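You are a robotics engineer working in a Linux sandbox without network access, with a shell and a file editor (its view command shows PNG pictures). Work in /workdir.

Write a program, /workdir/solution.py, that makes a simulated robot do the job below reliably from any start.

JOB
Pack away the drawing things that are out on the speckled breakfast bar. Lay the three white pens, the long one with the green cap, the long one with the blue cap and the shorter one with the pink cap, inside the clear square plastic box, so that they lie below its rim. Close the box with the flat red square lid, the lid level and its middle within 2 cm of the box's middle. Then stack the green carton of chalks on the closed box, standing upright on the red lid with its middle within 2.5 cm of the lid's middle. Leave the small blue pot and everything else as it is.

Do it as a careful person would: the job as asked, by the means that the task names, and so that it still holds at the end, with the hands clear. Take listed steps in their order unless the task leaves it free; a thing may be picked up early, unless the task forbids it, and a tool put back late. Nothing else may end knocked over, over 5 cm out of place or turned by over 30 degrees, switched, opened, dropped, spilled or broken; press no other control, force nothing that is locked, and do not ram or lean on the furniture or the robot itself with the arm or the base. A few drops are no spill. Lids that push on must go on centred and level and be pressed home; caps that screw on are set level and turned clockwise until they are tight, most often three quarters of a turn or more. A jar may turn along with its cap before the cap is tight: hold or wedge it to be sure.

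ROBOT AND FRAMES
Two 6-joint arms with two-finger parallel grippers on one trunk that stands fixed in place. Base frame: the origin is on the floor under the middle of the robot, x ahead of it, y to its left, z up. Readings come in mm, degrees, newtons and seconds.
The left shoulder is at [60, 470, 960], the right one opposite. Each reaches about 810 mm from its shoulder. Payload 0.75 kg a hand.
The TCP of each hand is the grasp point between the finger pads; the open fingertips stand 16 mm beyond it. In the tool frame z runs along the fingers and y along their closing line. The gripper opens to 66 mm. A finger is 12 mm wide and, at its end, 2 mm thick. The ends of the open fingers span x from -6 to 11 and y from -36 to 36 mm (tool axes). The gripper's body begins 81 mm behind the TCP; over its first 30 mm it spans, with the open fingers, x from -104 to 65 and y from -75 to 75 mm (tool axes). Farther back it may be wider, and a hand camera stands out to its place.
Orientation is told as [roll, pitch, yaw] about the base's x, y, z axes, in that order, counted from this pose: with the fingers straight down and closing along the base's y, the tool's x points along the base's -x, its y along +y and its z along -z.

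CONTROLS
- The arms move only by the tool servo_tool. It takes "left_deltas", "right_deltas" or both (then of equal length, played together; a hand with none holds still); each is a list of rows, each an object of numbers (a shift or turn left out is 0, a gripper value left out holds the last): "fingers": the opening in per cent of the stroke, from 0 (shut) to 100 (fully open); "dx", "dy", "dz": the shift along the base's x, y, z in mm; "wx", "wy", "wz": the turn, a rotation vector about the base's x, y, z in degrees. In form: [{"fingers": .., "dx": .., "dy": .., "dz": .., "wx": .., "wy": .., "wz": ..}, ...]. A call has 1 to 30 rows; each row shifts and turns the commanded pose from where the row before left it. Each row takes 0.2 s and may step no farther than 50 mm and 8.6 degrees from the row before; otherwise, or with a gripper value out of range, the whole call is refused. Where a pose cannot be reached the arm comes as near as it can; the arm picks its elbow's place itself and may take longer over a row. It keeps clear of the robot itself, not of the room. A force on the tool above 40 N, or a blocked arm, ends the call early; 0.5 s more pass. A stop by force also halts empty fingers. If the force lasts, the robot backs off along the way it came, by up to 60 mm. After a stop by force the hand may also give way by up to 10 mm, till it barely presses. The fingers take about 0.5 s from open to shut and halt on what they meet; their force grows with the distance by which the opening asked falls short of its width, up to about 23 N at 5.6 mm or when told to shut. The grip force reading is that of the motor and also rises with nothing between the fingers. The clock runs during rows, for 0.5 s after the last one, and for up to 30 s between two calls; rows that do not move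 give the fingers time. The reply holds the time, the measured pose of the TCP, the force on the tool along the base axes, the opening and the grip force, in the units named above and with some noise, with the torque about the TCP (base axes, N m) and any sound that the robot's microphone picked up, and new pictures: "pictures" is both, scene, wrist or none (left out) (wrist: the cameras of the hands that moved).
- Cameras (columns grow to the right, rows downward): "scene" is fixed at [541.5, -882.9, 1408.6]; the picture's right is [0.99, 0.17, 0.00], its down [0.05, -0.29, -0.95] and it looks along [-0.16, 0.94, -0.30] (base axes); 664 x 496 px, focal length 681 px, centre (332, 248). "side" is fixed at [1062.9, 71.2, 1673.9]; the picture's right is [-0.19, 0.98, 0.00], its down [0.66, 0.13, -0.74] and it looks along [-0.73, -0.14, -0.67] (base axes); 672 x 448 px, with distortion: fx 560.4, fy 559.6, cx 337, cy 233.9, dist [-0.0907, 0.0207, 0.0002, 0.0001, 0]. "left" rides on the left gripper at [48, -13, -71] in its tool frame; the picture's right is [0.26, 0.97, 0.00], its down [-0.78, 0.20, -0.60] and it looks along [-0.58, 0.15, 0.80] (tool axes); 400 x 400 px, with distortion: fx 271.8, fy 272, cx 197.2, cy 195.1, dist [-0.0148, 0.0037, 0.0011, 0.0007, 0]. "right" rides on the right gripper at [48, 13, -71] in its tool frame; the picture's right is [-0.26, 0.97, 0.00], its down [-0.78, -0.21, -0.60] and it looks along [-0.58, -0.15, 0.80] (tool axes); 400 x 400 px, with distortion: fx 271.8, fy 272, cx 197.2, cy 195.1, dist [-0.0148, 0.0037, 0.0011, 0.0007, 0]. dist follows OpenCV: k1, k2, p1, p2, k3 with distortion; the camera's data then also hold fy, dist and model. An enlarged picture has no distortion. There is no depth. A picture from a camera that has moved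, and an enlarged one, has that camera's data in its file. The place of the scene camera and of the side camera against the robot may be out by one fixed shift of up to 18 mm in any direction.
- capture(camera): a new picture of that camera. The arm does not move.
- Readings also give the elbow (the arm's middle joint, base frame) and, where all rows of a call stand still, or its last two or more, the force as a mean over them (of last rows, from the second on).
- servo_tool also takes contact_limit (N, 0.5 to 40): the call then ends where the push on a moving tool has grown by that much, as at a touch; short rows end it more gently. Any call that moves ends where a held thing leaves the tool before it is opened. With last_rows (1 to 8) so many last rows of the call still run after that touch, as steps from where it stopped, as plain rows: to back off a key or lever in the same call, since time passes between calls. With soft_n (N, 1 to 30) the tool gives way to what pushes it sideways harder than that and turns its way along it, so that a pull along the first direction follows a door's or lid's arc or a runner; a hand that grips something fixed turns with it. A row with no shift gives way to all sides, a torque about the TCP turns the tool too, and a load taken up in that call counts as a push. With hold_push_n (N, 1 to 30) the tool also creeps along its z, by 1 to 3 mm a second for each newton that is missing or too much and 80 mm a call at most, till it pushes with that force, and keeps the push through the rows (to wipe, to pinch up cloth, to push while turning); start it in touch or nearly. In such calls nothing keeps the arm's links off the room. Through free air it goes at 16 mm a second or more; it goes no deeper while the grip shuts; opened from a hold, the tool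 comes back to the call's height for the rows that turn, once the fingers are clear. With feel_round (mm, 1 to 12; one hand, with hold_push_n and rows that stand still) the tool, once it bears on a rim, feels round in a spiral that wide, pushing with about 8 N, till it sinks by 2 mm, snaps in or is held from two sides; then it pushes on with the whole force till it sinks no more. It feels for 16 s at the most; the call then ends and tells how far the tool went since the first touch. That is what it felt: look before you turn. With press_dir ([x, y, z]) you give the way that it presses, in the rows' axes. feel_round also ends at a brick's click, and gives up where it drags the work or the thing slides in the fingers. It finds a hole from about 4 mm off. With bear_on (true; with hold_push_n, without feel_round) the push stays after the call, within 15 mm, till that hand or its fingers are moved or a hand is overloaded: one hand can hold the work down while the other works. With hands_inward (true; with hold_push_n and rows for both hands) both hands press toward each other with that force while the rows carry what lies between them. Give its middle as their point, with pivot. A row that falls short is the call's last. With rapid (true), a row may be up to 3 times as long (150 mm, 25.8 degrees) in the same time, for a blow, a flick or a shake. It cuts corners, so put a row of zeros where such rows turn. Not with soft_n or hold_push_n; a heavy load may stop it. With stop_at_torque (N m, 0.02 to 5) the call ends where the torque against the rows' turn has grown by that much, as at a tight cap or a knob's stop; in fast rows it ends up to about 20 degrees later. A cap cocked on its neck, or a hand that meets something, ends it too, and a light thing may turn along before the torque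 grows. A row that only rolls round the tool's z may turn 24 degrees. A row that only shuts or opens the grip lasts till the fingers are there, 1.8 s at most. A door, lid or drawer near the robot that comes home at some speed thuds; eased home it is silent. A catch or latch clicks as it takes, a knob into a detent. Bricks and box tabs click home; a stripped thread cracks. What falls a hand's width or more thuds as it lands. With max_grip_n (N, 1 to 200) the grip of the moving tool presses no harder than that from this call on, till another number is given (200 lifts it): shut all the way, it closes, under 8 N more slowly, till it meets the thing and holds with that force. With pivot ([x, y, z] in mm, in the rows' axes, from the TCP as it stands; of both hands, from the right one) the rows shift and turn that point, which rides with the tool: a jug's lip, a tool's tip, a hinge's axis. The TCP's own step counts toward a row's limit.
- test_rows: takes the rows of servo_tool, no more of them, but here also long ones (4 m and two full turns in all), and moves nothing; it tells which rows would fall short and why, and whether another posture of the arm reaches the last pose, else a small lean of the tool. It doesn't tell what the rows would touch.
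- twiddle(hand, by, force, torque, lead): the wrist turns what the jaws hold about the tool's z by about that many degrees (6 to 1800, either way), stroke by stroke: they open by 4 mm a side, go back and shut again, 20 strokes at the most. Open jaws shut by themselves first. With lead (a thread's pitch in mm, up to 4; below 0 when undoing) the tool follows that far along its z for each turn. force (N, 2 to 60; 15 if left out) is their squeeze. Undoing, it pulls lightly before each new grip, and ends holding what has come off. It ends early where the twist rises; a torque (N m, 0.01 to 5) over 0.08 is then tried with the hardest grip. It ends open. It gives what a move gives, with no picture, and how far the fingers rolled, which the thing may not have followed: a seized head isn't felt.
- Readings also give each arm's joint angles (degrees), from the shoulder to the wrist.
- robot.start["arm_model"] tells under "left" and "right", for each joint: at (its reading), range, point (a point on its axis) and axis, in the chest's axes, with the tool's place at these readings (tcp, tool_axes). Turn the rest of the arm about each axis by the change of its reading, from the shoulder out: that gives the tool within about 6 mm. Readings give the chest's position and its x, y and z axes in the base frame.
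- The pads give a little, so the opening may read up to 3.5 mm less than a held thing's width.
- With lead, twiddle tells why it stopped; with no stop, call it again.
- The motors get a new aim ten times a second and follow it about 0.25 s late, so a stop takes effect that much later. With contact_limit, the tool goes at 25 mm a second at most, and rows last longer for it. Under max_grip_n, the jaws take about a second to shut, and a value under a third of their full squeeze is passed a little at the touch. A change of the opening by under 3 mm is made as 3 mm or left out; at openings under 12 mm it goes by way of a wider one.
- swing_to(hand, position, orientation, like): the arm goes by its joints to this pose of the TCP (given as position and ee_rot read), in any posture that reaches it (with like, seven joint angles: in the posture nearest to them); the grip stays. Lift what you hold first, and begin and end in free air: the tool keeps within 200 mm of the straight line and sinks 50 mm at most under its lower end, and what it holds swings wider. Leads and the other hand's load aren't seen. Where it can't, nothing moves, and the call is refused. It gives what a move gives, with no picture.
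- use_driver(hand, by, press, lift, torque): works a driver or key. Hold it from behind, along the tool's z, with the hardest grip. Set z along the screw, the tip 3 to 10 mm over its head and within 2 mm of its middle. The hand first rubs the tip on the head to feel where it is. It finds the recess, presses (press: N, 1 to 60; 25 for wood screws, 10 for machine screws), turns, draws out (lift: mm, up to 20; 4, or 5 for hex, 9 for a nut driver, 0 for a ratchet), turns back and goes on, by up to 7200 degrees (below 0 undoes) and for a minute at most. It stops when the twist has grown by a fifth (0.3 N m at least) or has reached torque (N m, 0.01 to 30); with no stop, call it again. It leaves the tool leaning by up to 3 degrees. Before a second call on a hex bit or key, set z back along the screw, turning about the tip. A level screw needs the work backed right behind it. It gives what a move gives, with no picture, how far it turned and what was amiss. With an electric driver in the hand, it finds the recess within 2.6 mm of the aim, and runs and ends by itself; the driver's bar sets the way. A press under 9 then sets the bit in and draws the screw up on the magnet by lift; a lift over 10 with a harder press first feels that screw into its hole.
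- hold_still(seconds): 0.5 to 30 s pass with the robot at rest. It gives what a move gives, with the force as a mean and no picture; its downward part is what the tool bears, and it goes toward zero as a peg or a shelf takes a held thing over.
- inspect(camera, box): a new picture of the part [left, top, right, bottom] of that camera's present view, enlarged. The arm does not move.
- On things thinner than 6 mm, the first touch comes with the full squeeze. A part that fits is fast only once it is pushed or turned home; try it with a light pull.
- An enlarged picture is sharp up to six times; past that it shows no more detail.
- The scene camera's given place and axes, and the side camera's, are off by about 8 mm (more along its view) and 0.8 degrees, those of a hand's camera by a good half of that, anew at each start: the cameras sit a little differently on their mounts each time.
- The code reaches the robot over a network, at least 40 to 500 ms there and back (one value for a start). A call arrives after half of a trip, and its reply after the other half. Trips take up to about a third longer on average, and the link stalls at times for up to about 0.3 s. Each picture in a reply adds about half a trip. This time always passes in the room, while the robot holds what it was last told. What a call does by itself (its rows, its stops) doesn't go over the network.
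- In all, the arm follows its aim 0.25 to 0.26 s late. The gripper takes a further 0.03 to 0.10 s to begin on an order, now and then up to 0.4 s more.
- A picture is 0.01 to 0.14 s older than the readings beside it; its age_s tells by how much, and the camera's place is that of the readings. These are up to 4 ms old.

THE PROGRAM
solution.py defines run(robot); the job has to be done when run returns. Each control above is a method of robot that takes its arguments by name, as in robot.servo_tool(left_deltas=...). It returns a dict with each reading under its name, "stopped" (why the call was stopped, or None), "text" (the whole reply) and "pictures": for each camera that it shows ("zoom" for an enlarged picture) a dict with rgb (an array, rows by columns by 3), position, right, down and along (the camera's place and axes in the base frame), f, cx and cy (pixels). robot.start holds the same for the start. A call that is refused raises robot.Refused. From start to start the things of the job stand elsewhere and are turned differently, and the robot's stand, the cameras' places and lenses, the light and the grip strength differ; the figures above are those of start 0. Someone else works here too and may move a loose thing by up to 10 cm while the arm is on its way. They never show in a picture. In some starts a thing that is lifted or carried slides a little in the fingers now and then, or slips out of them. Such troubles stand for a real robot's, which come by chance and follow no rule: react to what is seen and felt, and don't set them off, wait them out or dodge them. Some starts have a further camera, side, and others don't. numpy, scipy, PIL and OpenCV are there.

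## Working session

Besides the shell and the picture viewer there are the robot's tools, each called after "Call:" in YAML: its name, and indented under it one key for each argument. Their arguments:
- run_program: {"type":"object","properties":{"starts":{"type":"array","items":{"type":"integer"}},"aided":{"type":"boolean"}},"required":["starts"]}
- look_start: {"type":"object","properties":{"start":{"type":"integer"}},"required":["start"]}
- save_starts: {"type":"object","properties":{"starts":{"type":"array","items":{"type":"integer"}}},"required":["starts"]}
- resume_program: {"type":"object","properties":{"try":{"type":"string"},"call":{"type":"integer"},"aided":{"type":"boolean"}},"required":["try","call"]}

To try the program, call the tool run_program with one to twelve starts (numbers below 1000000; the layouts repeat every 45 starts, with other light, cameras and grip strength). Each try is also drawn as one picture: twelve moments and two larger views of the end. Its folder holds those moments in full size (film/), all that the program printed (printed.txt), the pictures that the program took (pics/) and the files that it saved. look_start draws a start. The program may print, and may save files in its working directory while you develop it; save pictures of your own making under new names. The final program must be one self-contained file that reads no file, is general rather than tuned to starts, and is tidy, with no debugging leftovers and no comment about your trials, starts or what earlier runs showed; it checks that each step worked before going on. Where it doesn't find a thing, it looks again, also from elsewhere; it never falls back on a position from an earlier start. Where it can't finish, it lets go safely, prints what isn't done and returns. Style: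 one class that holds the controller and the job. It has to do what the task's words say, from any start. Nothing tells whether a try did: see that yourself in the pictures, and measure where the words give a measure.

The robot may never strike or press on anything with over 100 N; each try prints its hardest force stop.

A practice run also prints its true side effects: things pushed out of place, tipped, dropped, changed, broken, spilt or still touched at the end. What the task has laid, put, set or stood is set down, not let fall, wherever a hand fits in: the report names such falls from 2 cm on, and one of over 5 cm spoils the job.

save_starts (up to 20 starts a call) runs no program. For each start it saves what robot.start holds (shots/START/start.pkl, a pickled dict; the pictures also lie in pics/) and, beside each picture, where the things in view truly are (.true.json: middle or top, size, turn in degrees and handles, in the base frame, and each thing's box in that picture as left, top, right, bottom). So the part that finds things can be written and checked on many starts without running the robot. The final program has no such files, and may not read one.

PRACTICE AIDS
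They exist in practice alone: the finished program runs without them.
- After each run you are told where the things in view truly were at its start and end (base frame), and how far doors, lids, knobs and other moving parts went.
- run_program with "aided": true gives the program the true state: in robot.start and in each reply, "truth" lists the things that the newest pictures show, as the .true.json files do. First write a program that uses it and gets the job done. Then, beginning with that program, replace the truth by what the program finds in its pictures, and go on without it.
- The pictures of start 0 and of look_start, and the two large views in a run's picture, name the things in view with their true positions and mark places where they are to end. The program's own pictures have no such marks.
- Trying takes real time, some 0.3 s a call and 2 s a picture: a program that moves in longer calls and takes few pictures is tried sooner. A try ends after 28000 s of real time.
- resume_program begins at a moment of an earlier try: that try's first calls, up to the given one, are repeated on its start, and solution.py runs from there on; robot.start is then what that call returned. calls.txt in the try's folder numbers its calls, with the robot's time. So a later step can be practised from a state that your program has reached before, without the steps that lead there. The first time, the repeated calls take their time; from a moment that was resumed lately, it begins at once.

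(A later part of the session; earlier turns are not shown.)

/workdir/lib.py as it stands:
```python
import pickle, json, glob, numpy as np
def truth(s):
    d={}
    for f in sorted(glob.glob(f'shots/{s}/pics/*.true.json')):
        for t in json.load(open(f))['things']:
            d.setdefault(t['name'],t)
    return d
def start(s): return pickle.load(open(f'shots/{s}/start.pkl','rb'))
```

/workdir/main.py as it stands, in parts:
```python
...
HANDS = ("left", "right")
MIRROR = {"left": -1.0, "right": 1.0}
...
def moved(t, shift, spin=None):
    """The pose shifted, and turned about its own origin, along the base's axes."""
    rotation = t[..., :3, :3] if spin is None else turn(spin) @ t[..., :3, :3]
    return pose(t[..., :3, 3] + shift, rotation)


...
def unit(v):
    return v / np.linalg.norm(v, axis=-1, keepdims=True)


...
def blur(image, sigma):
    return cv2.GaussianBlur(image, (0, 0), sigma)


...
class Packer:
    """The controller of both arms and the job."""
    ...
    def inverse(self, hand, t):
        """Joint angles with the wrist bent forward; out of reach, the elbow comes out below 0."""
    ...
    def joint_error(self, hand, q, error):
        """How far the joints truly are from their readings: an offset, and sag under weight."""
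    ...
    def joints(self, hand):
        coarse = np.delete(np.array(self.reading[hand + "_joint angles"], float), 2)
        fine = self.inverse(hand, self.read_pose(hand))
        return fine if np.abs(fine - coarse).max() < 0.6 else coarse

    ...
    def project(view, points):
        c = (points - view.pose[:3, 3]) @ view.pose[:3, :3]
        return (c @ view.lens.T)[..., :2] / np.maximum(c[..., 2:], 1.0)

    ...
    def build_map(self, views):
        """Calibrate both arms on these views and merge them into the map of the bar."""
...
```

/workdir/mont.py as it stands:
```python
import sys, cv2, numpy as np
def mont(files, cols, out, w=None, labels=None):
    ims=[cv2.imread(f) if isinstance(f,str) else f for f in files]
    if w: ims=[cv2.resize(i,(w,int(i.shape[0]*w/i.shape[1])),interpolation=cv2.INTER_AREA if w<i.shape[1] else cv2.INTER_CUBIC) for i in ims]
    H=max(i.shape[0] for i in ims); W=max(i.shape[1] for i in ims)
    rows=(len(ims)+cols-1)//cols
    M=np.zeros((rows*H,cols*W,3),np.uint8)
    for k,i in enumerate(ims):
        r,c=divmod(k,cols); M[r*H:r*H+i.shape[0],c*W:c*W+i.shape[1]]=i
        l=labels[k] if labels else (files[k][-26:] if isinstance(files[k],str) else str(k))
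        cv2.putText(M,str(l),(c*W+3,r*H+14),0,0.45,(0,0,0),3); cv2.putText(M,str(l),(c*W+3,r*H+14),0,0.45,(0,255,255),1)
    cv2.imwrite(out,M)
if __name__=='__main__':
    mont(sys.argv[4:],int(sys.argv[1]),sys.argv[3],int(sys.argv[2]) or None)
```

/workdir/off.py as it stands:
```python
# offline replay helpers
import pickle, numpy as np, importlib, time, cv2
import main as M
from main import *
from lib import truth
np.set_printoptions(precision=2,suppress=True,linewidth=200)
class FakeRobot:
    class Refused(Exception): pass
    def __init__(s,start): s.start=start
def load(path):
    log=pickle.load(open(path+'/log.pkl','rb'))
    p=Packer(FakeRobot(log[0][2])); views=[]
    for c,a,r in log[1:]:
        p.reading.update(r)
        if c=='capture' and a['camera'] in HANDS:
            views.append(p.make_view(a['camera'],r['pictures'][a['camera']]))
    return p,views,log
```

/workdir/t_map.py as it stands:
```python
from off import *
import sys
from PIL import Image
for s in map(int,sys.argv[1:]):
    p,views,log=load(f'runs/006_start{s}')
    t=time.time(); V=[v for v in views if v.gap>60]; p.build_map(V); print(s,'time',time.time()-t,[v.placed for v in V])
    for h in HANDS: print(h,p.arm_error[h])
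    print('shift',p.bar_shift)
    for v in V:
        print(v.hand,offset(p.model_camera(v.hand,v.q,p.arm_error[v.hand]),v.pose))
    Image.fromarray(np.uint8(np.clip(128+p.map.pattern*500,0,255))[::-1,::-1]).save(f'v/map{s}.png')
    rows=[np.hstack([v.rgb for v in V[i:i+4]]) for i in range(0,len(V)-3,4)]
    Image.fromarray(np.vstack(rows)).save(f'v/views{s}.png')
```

View /workdir/v/views0.png

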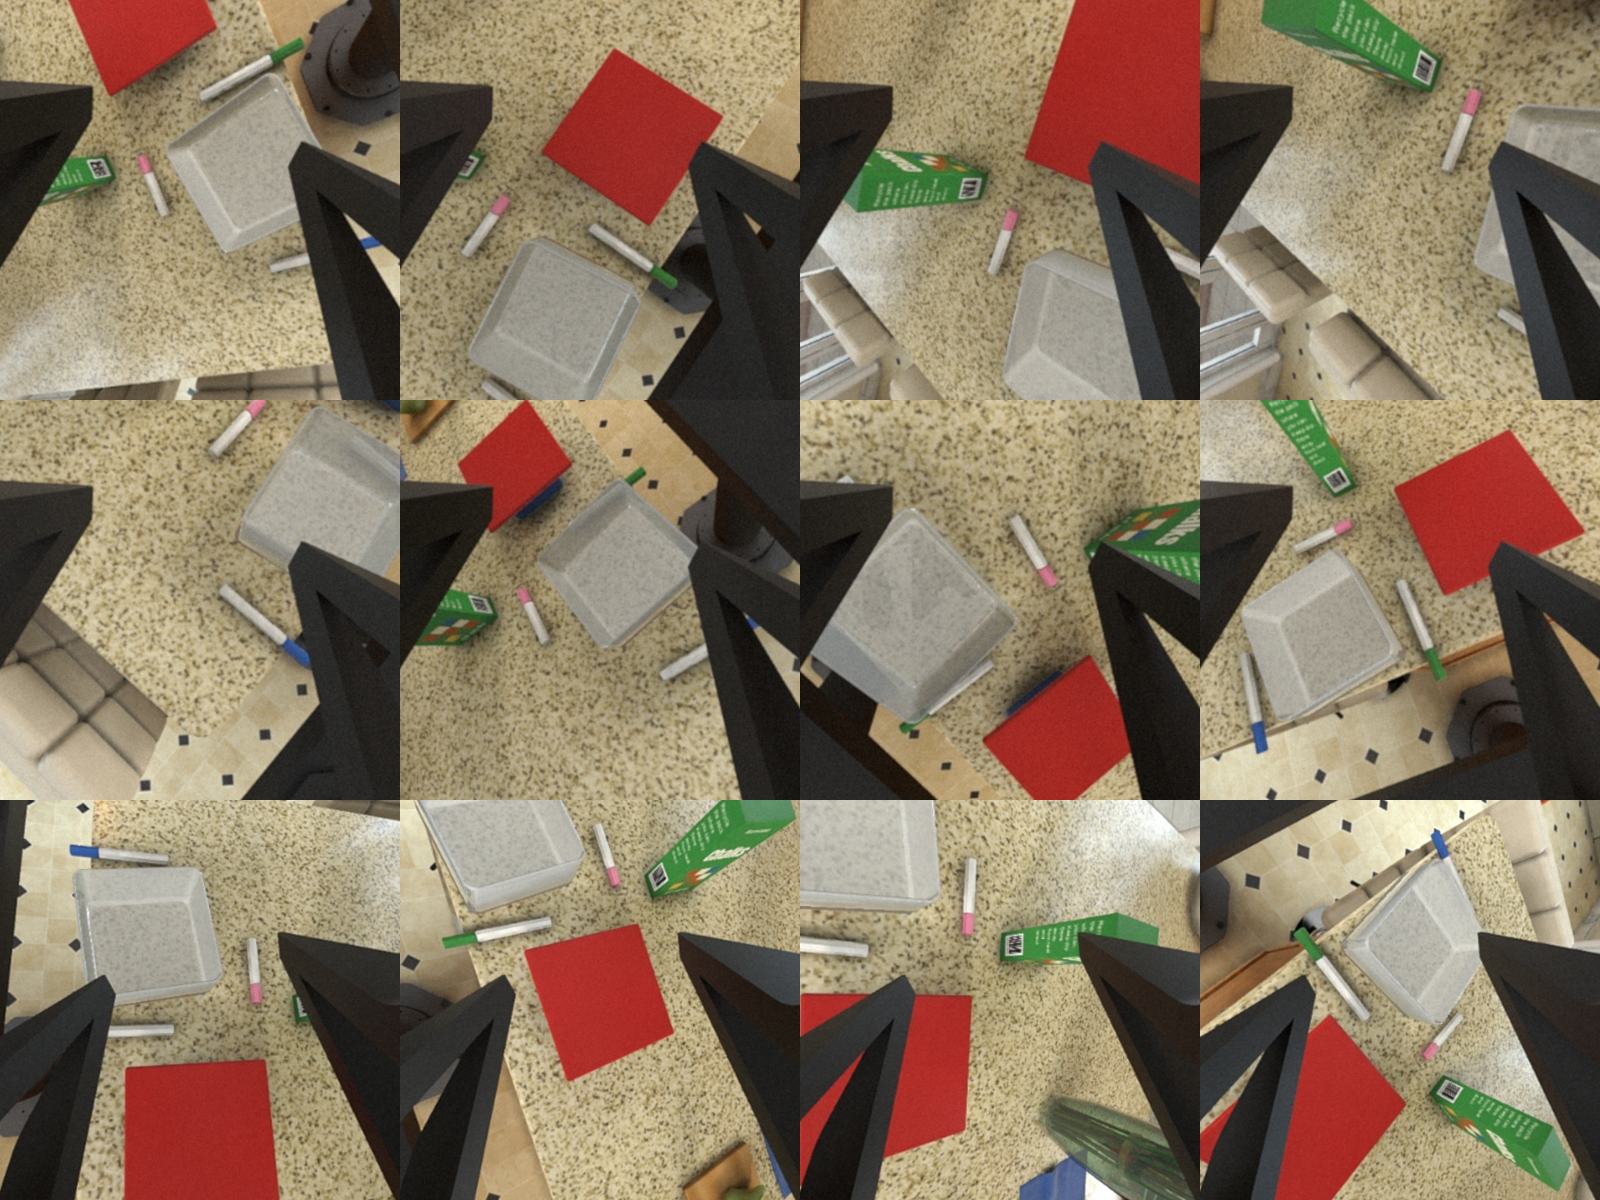

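View /workdir/v/map0.png

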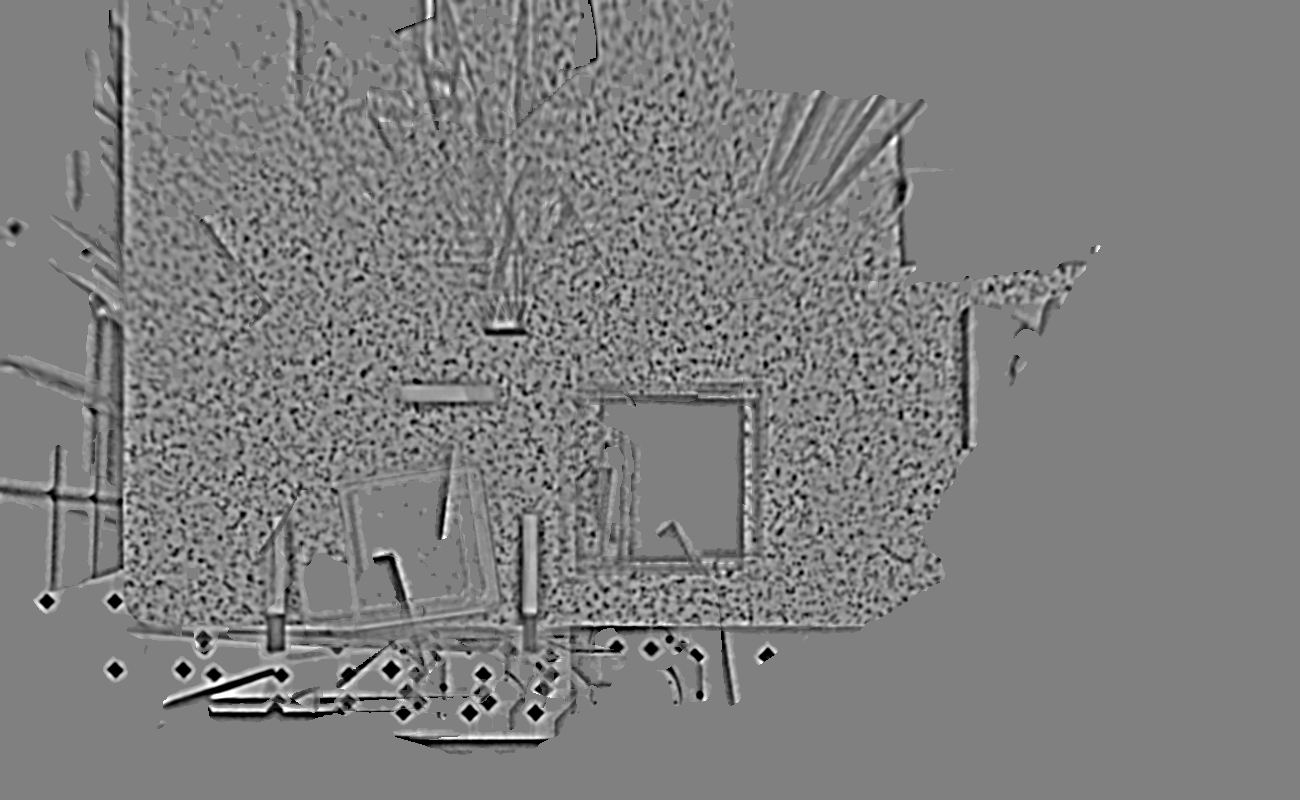

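```bash
cd /workdir; python3 t_map.py 2 4 6 9 12 | grep -v '^left \[.\{30,42\}\]$' | grep -v '^right \[.\{30,42\}\]$'
```

```text
2 time 6.090348243713379 [True, True, True, True, True, True, True, True, True, True, True, True, True, True, True]
left [ 0.85 -0.09  0.04 -2.55 -0.25 -0.64  0.    0.01  0.03  0.12  0.05  0.01 -0.07 -0.51 -0.04 -0.22  3.71  7.61  0.08 -0.15  0.02]
right [-0.88 -0.38  0.34  2.47 -0.53  3.67  0.    0.   -0.    0.02 -0.07 -0.    0.07  0.51  0.02 -8.42 -1.6   1.54  0.28  0.12  0.57]
shift -1.0444471129672102
4 time 6.785471200942993 [True, True, True, True, True, True, True, True, True, True, True, True, True, True, True, True]
left [ 1.14 -0.45  0.07 -2.49 -0.04  2.46  0.    0.01 -0.06  0.45 -0.18  0.01 -0.11  0.19 -0.58 -6.28  7.77  5.57  0.18  0.22 -0.54]
right [-1.57 -0.01  0.07  3.73  1.39 -0.24  0.   -0.02  0.06 -0.12  0.02 -0.01  0.11 -0.19  0.55 -2.98  0.05 -2.68 -0.21 -0.27 -0.06]
shift -1.4580348637599319
right [0.22 0.11 0.23 0.04 0.05 0.08]
right [0.06 0.01 0.29 0.04 0.01 0.  ]
6 time 6.2064056396484375 [True, True, True, True, True, True, True, True, True, True, True, True, True, True, True]
left [-1.07 -0.01  0.    2.04  0.57  0.68  0.   -0.    0.02 -0.04  0.04  0.01  0.09 -0.49  0.55  0.06 -2.36  1.28 -0.06 -0.39 -0.05]
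right [ 1.27 -0.25 -0.01 -2.71 -1.57 -0.23  0.    0.01 -0.02  0.1   0.02 -0.01 -0.09  0.49 -0.57  0.23  4.53 -6.46 -0.47  0.25 -0.14]
shift -0.9973748900712214
right [0.07 0.13 0.15 0.02 0.02 0.01]
9 time 5.750149488449097 [True, True, True, True, True, True, True, True, True, True, True, True, True, True, True]
left [-0.01 -0.01 -0.36  0.71  1.62  0.37  0.    0.03  0.03  0.03  0.03  0.   -0.05  0.7   0.08 -0.97  3.34 -3.61 -0.4   0.06 -0.13]
right [-1.41 -0.2   0.5   3.08  1.97  1.79  0.   -0.   -0.08  0.22 -0.04 -0.    0.05 -0.7  -0.09 -2.62  0.96 -1.79 -0.19  0.23  0.25]
shift -0.8088841299000242
right [0.23 0.11 0.09 0.01 0.02 0.08]
12 time 5.639620065689087 [True, True, True, True, True, True, True, True, True, True, True, True, True, True]
left [ 0.3   0.98 -0.48 -3.9   1.27 -0.29  0.   -0.01  0.01  0.05  0.01  0.02 -0.   -0.8   0.71  4.99 -2.8  -5.91 -0.43  0.66  0.08]
right [ 0.23  0.32 -0.34  0.93 -2.68  0.15  0.    0.01  0.03  0.1   0.   -0.01  0.    0.8  -0.65  3.28  5.05 -6.41  0.31 -0.12 -0.07]
shift 3.044724530698925
```

```bash
cd /workdir
cat > t_f.py <<'EOF'
from off import *
from mont import mont
ims=[]
for s in (4,):
    p,views,log=load(f'runs/006_start{s}')
    for h in HANDS:
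        V=[v for v in views if v.hand==h]
        for v in V[-3:]:
            g=(255*(v.rgb/255.)**0.5).astype(np.uint8)[...,::-1]
            ims.append(cv2.resize(g,None,fx=1.5,fy=1.5,interpolation=cv2.INTER_CUBIC)); print(h,v.gap)
mont(ims,3,'v/f.png')
EOF
python3 t_f.py
```

```text
left 66.0
left 40.0
left 20.1
right 66.0
right 40.0
right 20.1
```

View /workdir/v/f.png

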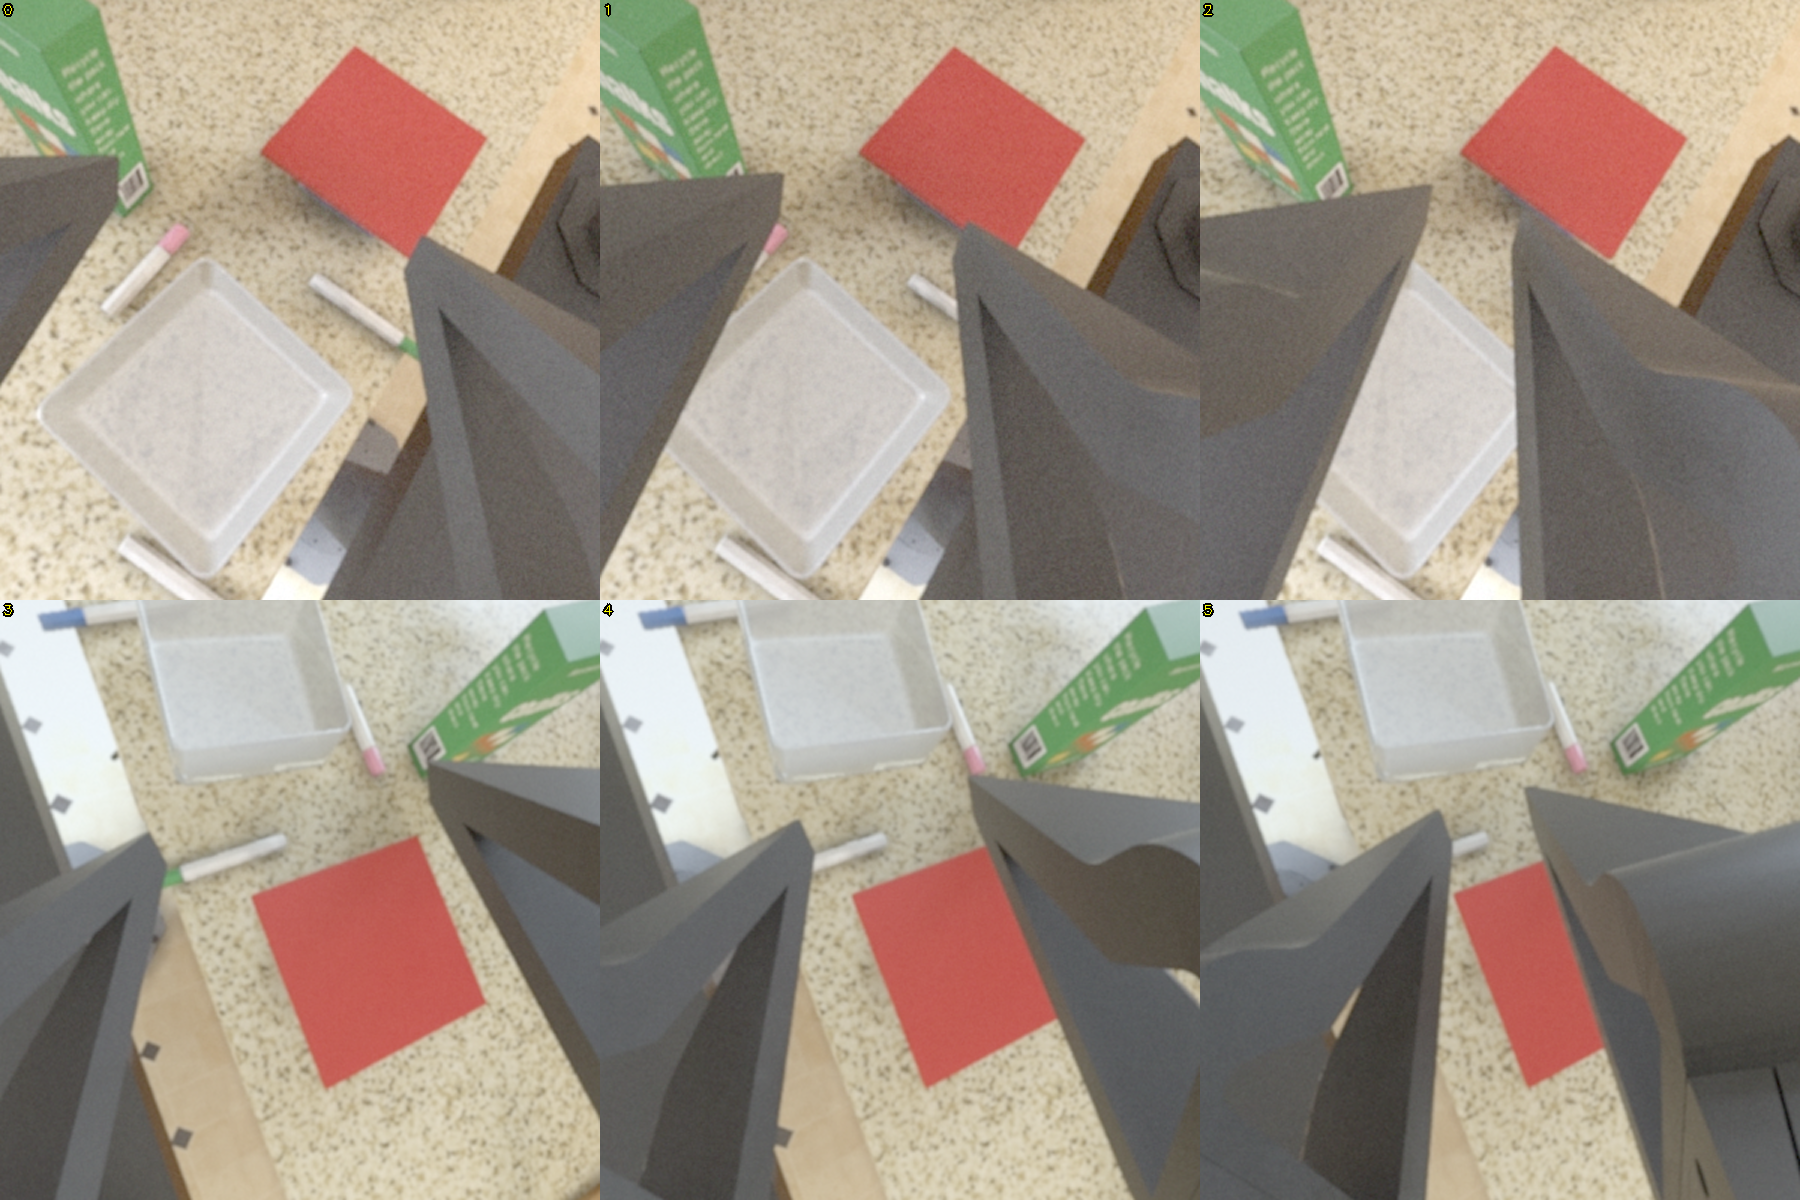

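```bash
cd /workdir; cat > t_fing.py <<'EOF'
from off import *
from mont import mont
from scipy.optimize import least_squares
data=[]
for s in (0,2,4,6,9,12):
    p,views,log=load(f'runs/006_start{s}')
    V=[v for v in views if v.gap>60]; p.build_map(V)
    for h in HANDS:
        own=[v for v in views if v.hand==h]
        g=np.array([v.rgb.astype(np.float32).max(-1) for v in own if v.gap>60])
        ims=[(66.0,np.sort(g,0)[-3:].mean(0))]+[(v.gap,v.rgb.astype(np.float32).max(-1)) for v in own if v.gap<60]
        data.append(dict(s=s,h=h,ims=ims,lens=own[0].lens,mount=p.given_mount[h],err=p.arm_error[h].copy()))
pickle.dump(data,open('fingdata.pkl','wb'))
mont([cv2.cvtColor(np.uint8(d['ims'][0][1]),cv2.COLOR_GRAY2BGR) for d in data],4,'v/f.png',labels=[f"{d['s']} {d['h']}" for d in data])
EOF
python3 t_fing.py
```

```text
(no output)
```

View /workdir/v/f.png

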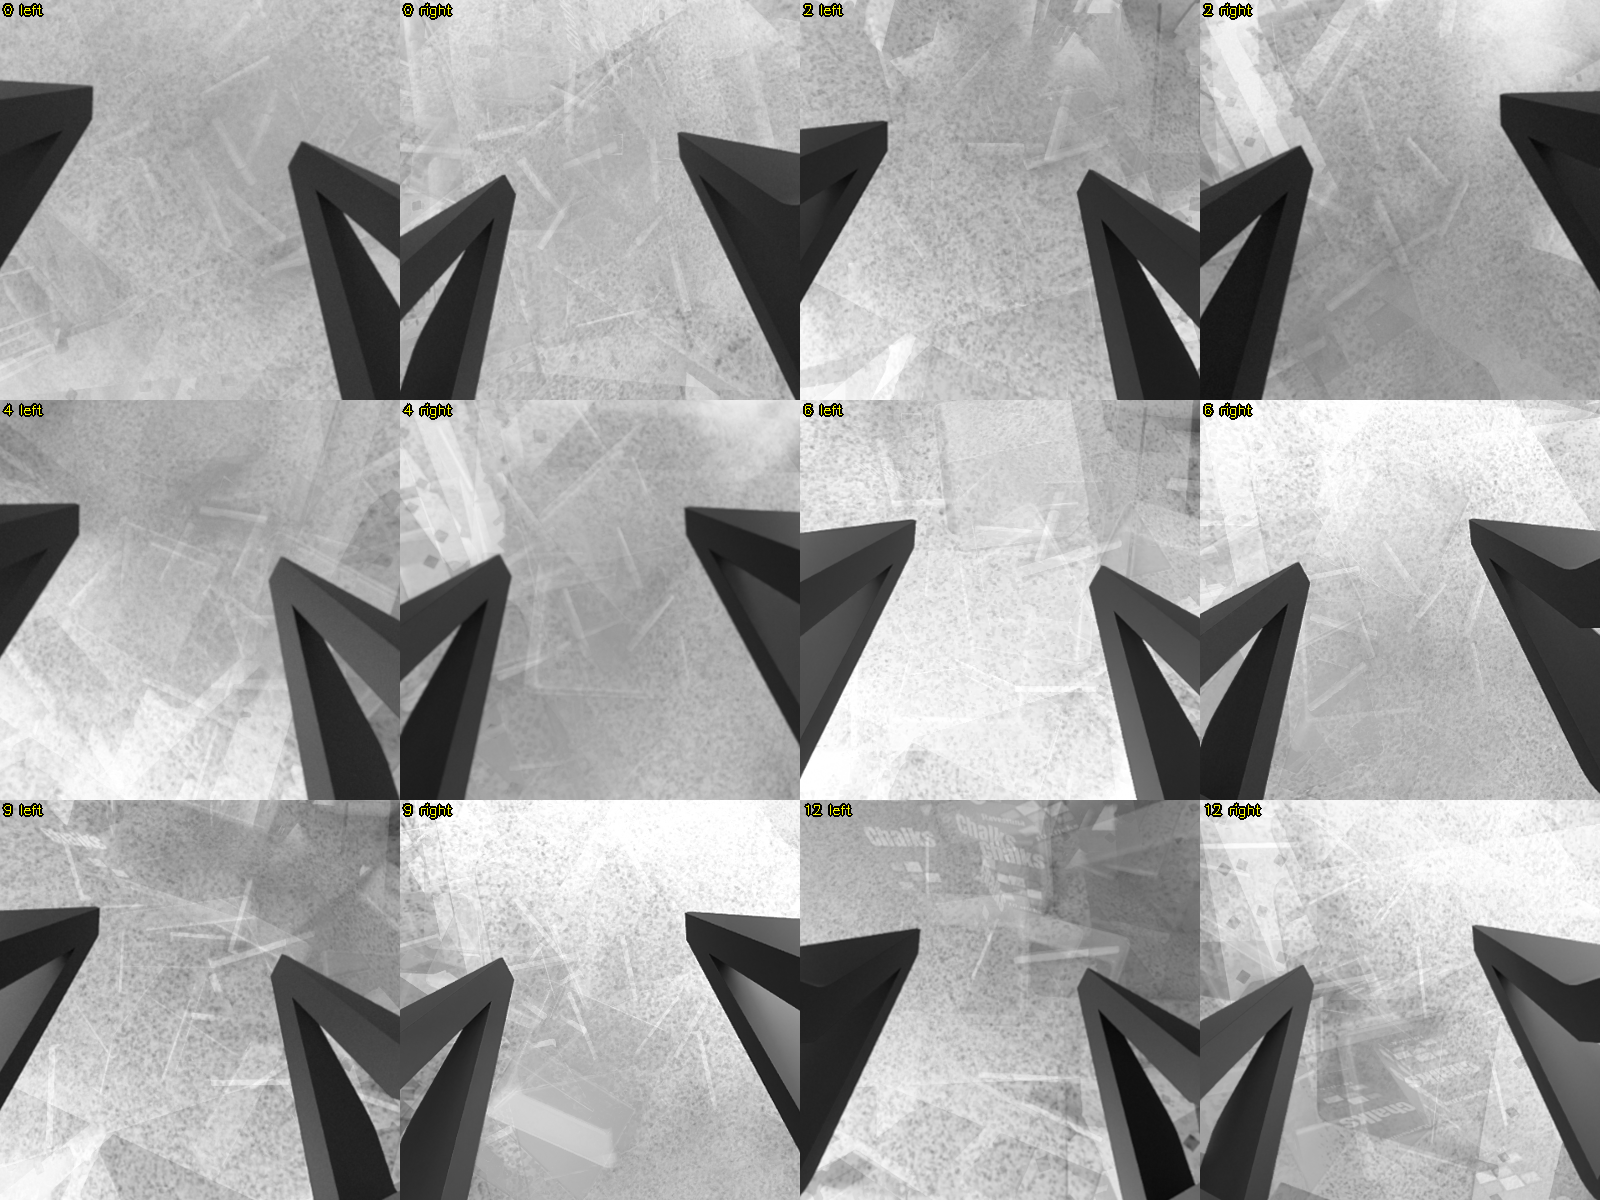

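```bash
cd /workdir; cat > t_fing2.py <<'EOF'
from off import *
from mont import mont
from scipy.optimize import least_squares
from scipy.ndimage import map_coordinates, distance_transform_edt as edt
data=pickle.load(open('fingdata.pkl','rb'))
# shape: xa xb  kin(dx/dz inner) ; outer edge (far finger) kx ky ; outer edge (near) kx ky; tip thickness; inner ky ; tip slope
def segs(sh,gap,side,near):
    xa,xb,ki,kx,ky,nx,ny,t,kiy,sl=sh
    y=side*gap/2
    A=np.array([xa,y,16-sl]);B=np.array([xb,y,16+sl]);B2=B+[0,side*t,0]
    if near: kx,ky=nx,ny
    return [(A,B,0.2,0.8,6),(A,A+45*np.array([-ki,side*kiy,-1]),0.05,1,16),(B2,B2+22*np.array([kx,side*ky,-1]),0.12,1,10)]
def pts(sh,gap,h):
    P=[];T=[]
    for side in (-1,1):
        for a,b,s0,s1,n in segs(sh,gap,side,side==MIRROR[h]):
            s=np.linspace(s0,s1,n)[:,None]; P.append(a+s*(b-a)); T.append(np.tile(unit(b-a),(n,1)))
    return np.vstack(P),np.vstack(T)
def eye(d,c): return Record(pose=moved(d['mount'],c[:3],c[3:]),lens=d['lens'])
for d in data:
    g=blur(d['ims'][0][1],1); th=cv2.threshold(np.uint8(g),0,255,cv2.THRESH_OTSU)[0]; m=g<th
    d['sd']=edt(~m)-edt(m)
sh=np.array([-3,8,.25,.25,.4,.25,.4,1,0,0]); C=np.array([d['err'][15:21] for d in data])
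def unpack(x): return x[:10],x[10:].reshape(-1,6)
def prior(sh,C): return np.r_[(C[:,:3]/5).ravel(),((C[:,3:]-[d['err'][18:21] for d in data])/0.4).ravel(),(sh[0]+sh[1]-5)*10,(sh-[-3,8,.25,.25,.4,.25,.4,1,0,0])/[5,5,1,1,1,1,1,3,.3,1]]
def r1(x):
    sh,C=unpack(x); R=[prior(sh,C)]
    for d,c in zip(data,C):
        uv=Packer.project(eye(d,c),pts(sh,66,d['h'])[0]); ok=(uv>2).all(1)&(uv<397).all(1)
        R.append(map_coordinates(d['sd'],uv[:,::-1].T,order=1,mode='nearest')*ok)
    return np.concatenate(R)
x=least_squares(r1,np.r_[sh,C.ravel()],loss='soft_l1',max_nfev=40).x
print(unpack(x)[0])
for it,reach in enumerate((8,5,3,2)):
    sh,C=unpack(x); obs=[]
    for k,(d,c) in enumerate(zip(data,C)):
        for gap,im in d['ims']:
            P,T=pts(sh,gap,d['h']); e=eye(d,c); uv=Packer.project(e,P); t=unit(Packer.project(e,P+.1*T)-uv); n=t[:,::-1]*[1,-1]
            ts=np.arange(-reach-1,reach+1.01,.25); g=blur(im,.7)
            prof=np.mean([map_coordinates(g,(uv[:,None]+ts[:,None]*n[:,None]+j*t[:,None])[...,::-1].reshape(-1,2).T,order=3,mode='nearest').reshape(len(uv),-1) for j in (-1,0,1)],0)
            gr=np.abs(prof[:,8:]-prof[:,:-8]); b=gr.argmax(1); ok=(uv>5).all(1)&(uv<394).all(1)&(gr.max(1)>20)&(b>0)&(b<gr.shape[1]-1)
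            obs.append((k,gap,uv+ts[4:-4][b][:,None]*n,n,ok))
    def r2(x):
        sh,C=unpack(x); R=[prior(sh,C)]
        for k,gap,tg,n,ok in obs:
            d=data[k]; R.append(((Packer.project(eye(d,C[k]),pts(sh,gap,d['h'])[0])-tg)*n).sum(1)[ok]/.4)
        return np.concatenate(R)
    sol=least_squares(r2,x,loss='cauchy',max_nfev=25); x=sol.x
    print(np.round(unpack(x)[0],3).tolist(),np.median(np.abs(sol.fun))*.4)
sh,C=unpack(x)
for d,c in zip(data,C): print(d['s'],d['h'],c,'BA',d['err'][15:21],'diff',c[:3]-d['err'][15:18])
print('mean',C.mean(0),'diff mean/std',(C[:,:3]-[d['err'][15:18] for d in data]).mean(0),(C[:,:3]-[d['err'][15:18] for d in data]).std(0))
ims=[]
for d,c in list(zip(data,C))[:2]:
    for gap,im in d['ims']:
        I=cv2.cvtColor(cv2.resize(np.uint8(im),None,fx=1.5,fy=1.5),cv2.COLOR_GRAY2BGR)
        for u in Packer.project(eye(d,c),pts(sh,gap,d['h'])[0]): cv2.circle(I,tuple(np.int32((u+.5)*1.5)),1,(0,0,255),-1)
        ims.append(I)
mont(ims,3,'v/f.png')
EOF
python3 t_fing2.py
```

```text
[-2.53  7.54  0.33  0.22  0.39  0.21  0.4   1.07  0.08  0.18]
[-2.461, 7.462, 0.361, 0.207, 0.407, 0.206, 0.428, 1.849, 0.1, -0.032] 0.10834719114880259
[-2.453, 7.454, 0.362, 0.206, 0.407, 0.204, 0.433, 1.89, 0.101, 0.005] 0.04495674088333507
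[-2.444, 7.445, 0.362, 0.208, 0.405, 0.205, 0.431, 1.953, 0.101, 0.006] 0.022895997458777413
[-2.442, 7.443, 0.362, 0.208, 0.404, 0.206, 0.429, 1.963, 0.101, -0.004] 0.016685428972338
0 left [-12.16   2.24   5.43  -0.06  -0.29  -0.13] BA [-11.7    3.27   5.2    0.14  -0.24   0.5 ] diff [-0.46 -1.03  0.23]
0 right [ 5.18  4.41 -2.35  0.48 -0.12  0.31] BA [ 5.49  4.32 -1.51  0.42 -0.21 -0.09] diff [-0.31  0.09 -0.83]
2 left [-1.1   3.68  7.92 -0.03 -0.12  0.38] BA [-0.22  3.71  7.61  0.08 -0.15  0.02] diff [-0.88 -0.03  0.31]
2 right [-9.12 -2.64  2.34  0.32  0.04 -0.09] BA [-8.42 -1.6   1.54  0.28  0.12  0.57] diff [-0.69 -1.03  0.8 ]
4 left [-6.56  7.5   4.54  0.    0.21 -0.48] BA [-6.28  7.77  5.57  0.18  0.22 -0.54] diff [-0.28 -0.27 -1.02]
4 right [-3.94 -0.33 -1.35 -0.2  -0.37 -0.05] BA [-2.98  0.05 -2.68 -0.21 -0.27 -0.06] diff [-0.96 -0.37  1.33]
6 left [-0.62 -2.56  1.38 -0.1  -0.39  0.17] BA [ 0.06 -2.36  1.28 -0.06 -0.39 -0.05] diff [-0.68 -0.21  0.1 ]
6 right [-0.25  4.36 -7.09 -0.39  0.28 -0.05] BA [ 0.23  4.53 -6.46 -0.47  0.25 -0.14] diff [-0.48 -0.17 -0.63]
9 left [-1.43  2.48 -3.62 -0.53 -0.07 -0.4 ] BA [-0.97  3.34 -3.61 -0.4   0.06 -0.13] diff [-0.46 -0.87 -0.01]
9 right [-2.78  0.26 -2.27 -0.13  0.2  -0.36] BA [-2.62  0.96 -1.79 -0.19  0.23  0.25] diff [-0.16 -0.7  -0.48]
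12 left [ 4.19 -2.48 -7.6  -0.49  0.82  0.32] BA [ 4.99 -2.8  -5.91 -0.43  0.66  0.08] diff [-0.79  0.32 -1.69]
12 right [ 2.78  4.42 -6.47  0.46 -0.1  -0.56] BA [ 3.28  5.05 -6.41  0.31 -0.12 -0.07] diff [-0.5  -0.62 -0.05]
mean [-2.15  1.78 -0.76 -0.05  0.01 -0.08] diff mean/std [-0.55 -0.41 -0.16] [0.24 0.42 0.79]
```

```bash
cd /workdir
cat > t_lag.py <<'EOF'
from off import *
import sys
rows=[]
for s in (0,2,4,6,9,12):
    log=pickle.load(open(f'runs/006_start{s}/log.pkl','rb')); p=Packer(FakeRobot(log[0][2]))
    for c,a,r in log[1:]:
        if c!='servo_tool': continue
        h='left' if 'left_deltas' in a else 'right'; q0=p.joints(h); cmd=[p.command[h]]
        for row in a[h+'_deltas']:
            cmd.append(moved(cmd[-1],[row.get(k,0) for k in('dx','dy','dz')],[row.get(k,0) for k in('wx','wy','wz')]))
        p.command[h]=cmd[-1]; p.reading.update(r); q=p.joints(h); qc=p.inverse(h,np.array(cmd))
        if 'fingers' in a[h+'_deltas'][0]: continue
        e=np.zeros(21); e[6:12]=1; tq=p.joint_error(h,q,e)
        rows.append((s,h,len(cmd)-1,q,q-q0,qc[-1]-qc[max(0,len(qc)-5)],q-qc[-1],tq))
for r in rows:
    if r[0] in map(int,sys.argv[1:]): print(r[0],r[1][0],'%2d'%r[2],'q',np.round(r[3]).astype(int),'went',np.round(r[4],1),'lag',r[6],'tq',r[7][1:3])
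pickle.dump(rows,open('lag.pkl','wb'))
EOF
python3 t_lag.py 0 4
```

```text
0 r  9 q [ 25 -38 101   0 105   0] went [ 24.7 -18.6  10.5  -0.1  -3.6  -0.7] lag [-0.58  0.7  -0.77  0.22  0.52 -0.23] tq [0.37 3.15]
0 l 13 q [35  4 61 21 92 90] went [-14.1   4.2  -6.5  20.8 -20.9  40.9] lag [ 0.43 -0.27  0.13 -1.08  0.42  0.45] tq [4.87 3.24]
0 l 15 q [ 49  28  28   2  84 162] went [ 14.4  24.2 -33.9 -19.4  -7.7  72.1] lag [ 0.18  1.57 -2.93 -1.    2.83  0.26] tq [7.   3.07]
0 l 10 q [ 60  23  52 -27  65 151] went [ 10.3  -5.1  24.9 -28.8 -19.1 -11.2] lag [ 0.25  2.73 -1.11 -0.85  1.73  0.63] tq [7.01 3.51]
0 l  9 q [ 42  -3  87 -16  50 136] went [-17.1 -25.8  34.2  11.6 -14.9 -14.7] lag [ 0.41  1.49 -0.15 -1.21  1.01  1.07] tq [4.61 3.68]
0 l 11 q [  3 -11  90  29  73 121] went [-39.   -8.4   3.8  44.7  22.6 -14.9] lag [ 0.27  1.39 -0.07 -1.47  0.42  1.09] tq [3.51 3.49]
0 l 17 q [  7   2  75  51 104  58] went [  3.3  12.5 -15.3  22.1  31.7 -63.1] lag [-0.53 -0.79  0.61 -0.5  -0.24  0.86] tq [4.57 3.21]
0 l 30 q [ 42  19  48 -26 102 -91] went [  35.8   17.2  -27.1  -77.2   -2.  -149.2] lag [-0.63  0.17 -1.7   1.06  2.12 -0.73] tq [6.22 3.14]
0 l  3 q [ 44  21  48 -29 101 -97] went [ 1.1  2.  -0.2 -3.1 -1.2 -5.4] lag [-0.37  0.89 -1.86  0.62  2.6  -0.68] tq [6.42 3.16]
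0 l 17 q [  74   11   66  -48   78 -145] went [ 30.8  -9.5  18.8 -18.7 -23.7 -48.1] lag [ 0.06  2.96 -2.33  0.56  2.46 -0.97] tq [5.74 3.39]
0 l  3 q [  76   10   68  -49   80 -144] went [ 1.1 -1.2  1.  -0.3  2.9  0.2] lag [ 0.12  2.81 -1.94  0.18  2.01 -1.01] tq [5.57 3.36]
0 l  2 q [  76   10   68  -49   78 -144] went [-0.1 -0.1  0.1  0.1 -1.9  0.5] lag [ 0.39  2.83 -1.91  0.05  2.15 -0.69] tq [5.58 3.38]
0 l 30 q [ 28 -34  98  -3 103 -17] went [-47.3 -43.1  29.7  45.6  24.7 127.3] lag [-1.55  0.86 -1.22  1.24  0.64 -1.96] tq [0.84 3.18]
0 l  5 q [ 23 -39 102   1 105  -1] went [-4.8 -5.4  4.   4.3  2.4 15.2] lag [-1.28  0.31 -0.63  0.68  0.33 -1.3 ] tq [0.27 3.14]
0 r 23 q [ 49  30  38  27  66 122] went [ 24.1  68.5 -64.   26.5 -38.9 122.9] lag [ 0.14  1.06 -1.44 -1.39  1.84  1.21] tq [7.51 3.44]
0 r 10 q [ 57   2  75  -4  56 147] went [  8.1 -28.   37.9 -30.9 -10.8  24.3] lag [ 0.19  2.49 -1.21 -0.74  1.7   0.45] tq [5.03 3.62]
0 r  9 q [ 55  26  47  -2  60 117] went [ -2.3  24.3 -28.8   2.7   4.6 -29.3] lag [ 0.5   1.   -0.96 -1.09  1.45  0.97] tq [7.33 3.57]
0 r 13 q [49 17 61 38 72 63] went [ -5.2  -9.6  14.   39.3  11.8 -54.7] lag [ 0.52 -0.27  0.26 -1.47 -0.38  1.43] tq [6.44 3.54]
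0 r 30 q [ 56  25  40 -19  76 -90] went [   7.     8.4  -20.4  -56.2    4.3 -152.9] lag [-0.56  0.35 -0.15  1.51  0.79 -0.79] tq [7.03 3.37]
0 r  6 q [  60   30   40  -29   72 -108] went [  3.5   4.9  -0.1 -10.5  -4.1 -17.3] lag [-0.29  0.75 -1.42  1.28  1.54 -0.68] tq [7.51 3.44]
0 r 12 q [  60    7   73  -23   53 -153] went [  0.5 -23.2  32.9   5.8 -19.6 -45.9] lag [-0.2   2.71 -1.46  0.95  1.95 -0.78] tq [5.55 3.64]
0 r  3 q [  62    7   71  -24   55 -153] went [ 1.3  0.  -2.8 -0.8  3.   0.9] lag [-0.2   0.92 -1.1   0.93  1.52 -1.07] tq [5.5  3.61]
0 r  3 q [  62    8   71  -24   54 -152] went [ 0.1  1.4  0.6  0.1 -0.8  0.1] lag [-0.22  0.83 -2.09  1.15  2.36 -1.15] tq [5.66 3.63]
0 r  2 q [  62    8   73  -24   53 -152] went [ 0.1 -0.   1.6 -0.4 -1.2  0.1] lag [-0.17  2.2  -1.52  0.98  2.04 -1.09] tq [5.67 3.64]
0 r  3 q [  62    8   71  -24   55 -152] went [-0.  -0.4 -2.2  0.6  1.7 -0. ] lag [ 0.12  2.95 -1.13  0.56  1.78 -0.75] tq [5.61 3.62]
0 r  2 q [  62    7   71  -24   54 -153] went [-0.3 -0.8  0.9  0.2 -0.9 -0.6] lag [-0.02  2.9  -1.94  1.16  2.21 -1.16] tq [5.53 3.63]
0 r  2 q [  62    7   72  -24   54 -152] went [ 0.3 -0.1  0.9 -0.6 -0.3  0.7] lag [-0.14  2.55 -1.81  1.18  2.29 -0.98] tq [5.54 3.63]
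4 l  9 q [ 25 -38 101   0 105   0] went [ 24.6 -19.5  13.5   0.4  -5.8  -0.3] lag [-0.5   0.63 -0.69  0.12  0.51 -0.07] tq [0.36 3.15]
4 r 11 q [45 15 57 24 90 79] went [ -4.2  13.   -8.8  24.5 -23.4  30.2] lag [ 0.33 -0.63  0.91 -0.99 -0.15  0.46] tq [6.05 3.34]
4 r 16 q [ 33 -13  81   9  75 143] went [-11.9 -27.9  24.5 -15.  -14.8  63.5] lag [ 0.74  1.53 -1.26 -1.5   1.33  0.9 ] tq [3.18 3.38]
4 r  9 q [ 47  14  63 -15  66 155] went [ 14.2  27.1 -18.3 -24.2  -9.1  12.5] lag [ 0.17 -0.12  0.53 -0.61  1.38  0.33] tq [6.16 3.52]
4 r  8 q [ 47  22  46   4  63 137] went [ -0.3   8.1 -16.7  18.4  -2.7 -18.2] lag [ 0.51  0.01  0.35 -1.95  0.79  1.26] tq [6.88 3.49]
4 r  8 q [ 49  10  68  28  56 118] went [  2.5 -11.9  21.5  24.5  -7.2 -18.8] lag [ 0.42  1.97 -0.94 -2.55  0.86  2.31] tq [5.89 3.63]
4 r 11 q [ 71 -13  90 -18  57 164] went [ 21.8 -23.2  22.4 -45.6   0.9  45.9] lag [ 0.89  1.83 -1.68 -1.55  2.11  1.12] tq [3.41 3.6 ]
4 r  8 q [ 53  -3  80   0  54 142] went [-18.7   9.7  -9.9  17.1  -2.7 -21.7] lag [ 0.65 -0.12  0.01 -1.73  1.39  1.44] tq [4.49 3.63]
4 r  8 q [ 50 -25 101   2  56 139] went [ -3.  -21.8  20.3   2.8   1.9  -3.6] lag [ 1.37  1.29 -1.15 -2.48  1.07  2.32] tq [2.13 3.61]
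4 r  3 q [ 53 -25 100  -2  58 143] went [ 3.3 -0.1 -1.3 -4.1  2.   4.1] lag [ 1.04  1.2  -0.1  -2.18  1.06  1.61] tq [2.08 3.59]
4 r  2 q [ 52 -25 100   0  57 142] went [-0.6 -0.1  0.3  1.8 -0.8 -1. ] lag [ 1.18  0.99 -0.96 -2.31  1.45  1.85] tq [2.08 3.6 ]
4 r  2 q [ 52 -25 101   0  56 142] went [-0.1  0.   0.4  0.  -0.6 -0.1] lag [ 1.26  0.46 -0.79 -2.41  1.22  2.01] tq [2.09 3.6 ]
4 r 25 q [ 23 -39 102   3 105  -1] went [ -28.7  -13.5    1.2    3.3   49.  -143.1] lag [-1.05  0.37 -0.86  0.89  0.22 -0.33] tq [0.27 3.14]
4 l 22 q [ 39   2  78  39  63 103] went [ 14.5  40.6 -23.6  38.5 -42.5 103.1] lag [ 0.46  0.14 -0.26 -2.04  1.03  1.72] tq [5.03 3.59]
4 l 11 q [ 55  37  25  24  71 127] went [ 15.5  35.1 -53.5 -15.2   8.2  24.2] lag [ 0.17  2.66 -4.53 -1.36  3.05  1.95] tq [7.94 3.31]
4 l 10 q [51 29 43 19 65 91] went [ -3.6  -8.1  18.8  -4.4  -6.1 -36.3] lag [ 0.5   3.16 -1.68 -0.98  1.31  1.28] tq [7.57 3.56]
4 l 14 q [ 65  29  42 -29  71 153] went [ 14.   -0.3  -1.6 -48.5   6.6  62.3] lag [ 0.13  2.7  -2.83  0.2   2.58 -0.54] tq [7.39 3.41]
4 l 11 q [ 43  17  41   4  92 163] went [-22.3 -11.6  -0.4  33.5  20.5   9.9] lag [ 0.54  3.5  -3.05 -0.47  2.3   0.26] tq [6.02 3.06]
4 l 10 q [ 72   0  78 -14  56 160] went [ 29.4 -17.5  36.7 -18.3 -35.5  -2.9] lag [ 0.02  2.3  -1.12  0.    1.64  0.05] tq [4.8  3.61]
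4 l  8 q [ 50   2  79  10  47 141] went [-22.2   2.5   0.7  23.8  -9.6 -19.1] lag [ 0.34  0.66 -1.21 -1.24  1.69  1.12] tq [5.16 3.7 ]
4 l  8 q [ 53  15  61  12  52 162] went [  2.6  12.4 -17.5   2.7   5.5  21.6] lag [ 0.02  0.72 -0.94 -0.75  1.83  0.59] tq [6.35 3.63]
4 l  3 q [ 53  15  62  11  52 164] went [ 0.5 -0.1  1.5 -0.7 -0.2  0.7] lag [ 0.02  2.88 -1.63 -0.3   1.99  0.39] tq [6.36 3.64]
4 l  3 q [ 53  13  62  11  52 164] went [ 0.2 -1.6  0.1 -0.3  0.2  0.5] lag [ 0.22  3.   -1.92 -1.19  1.93  1.12] tq [6.19 3.63]
```

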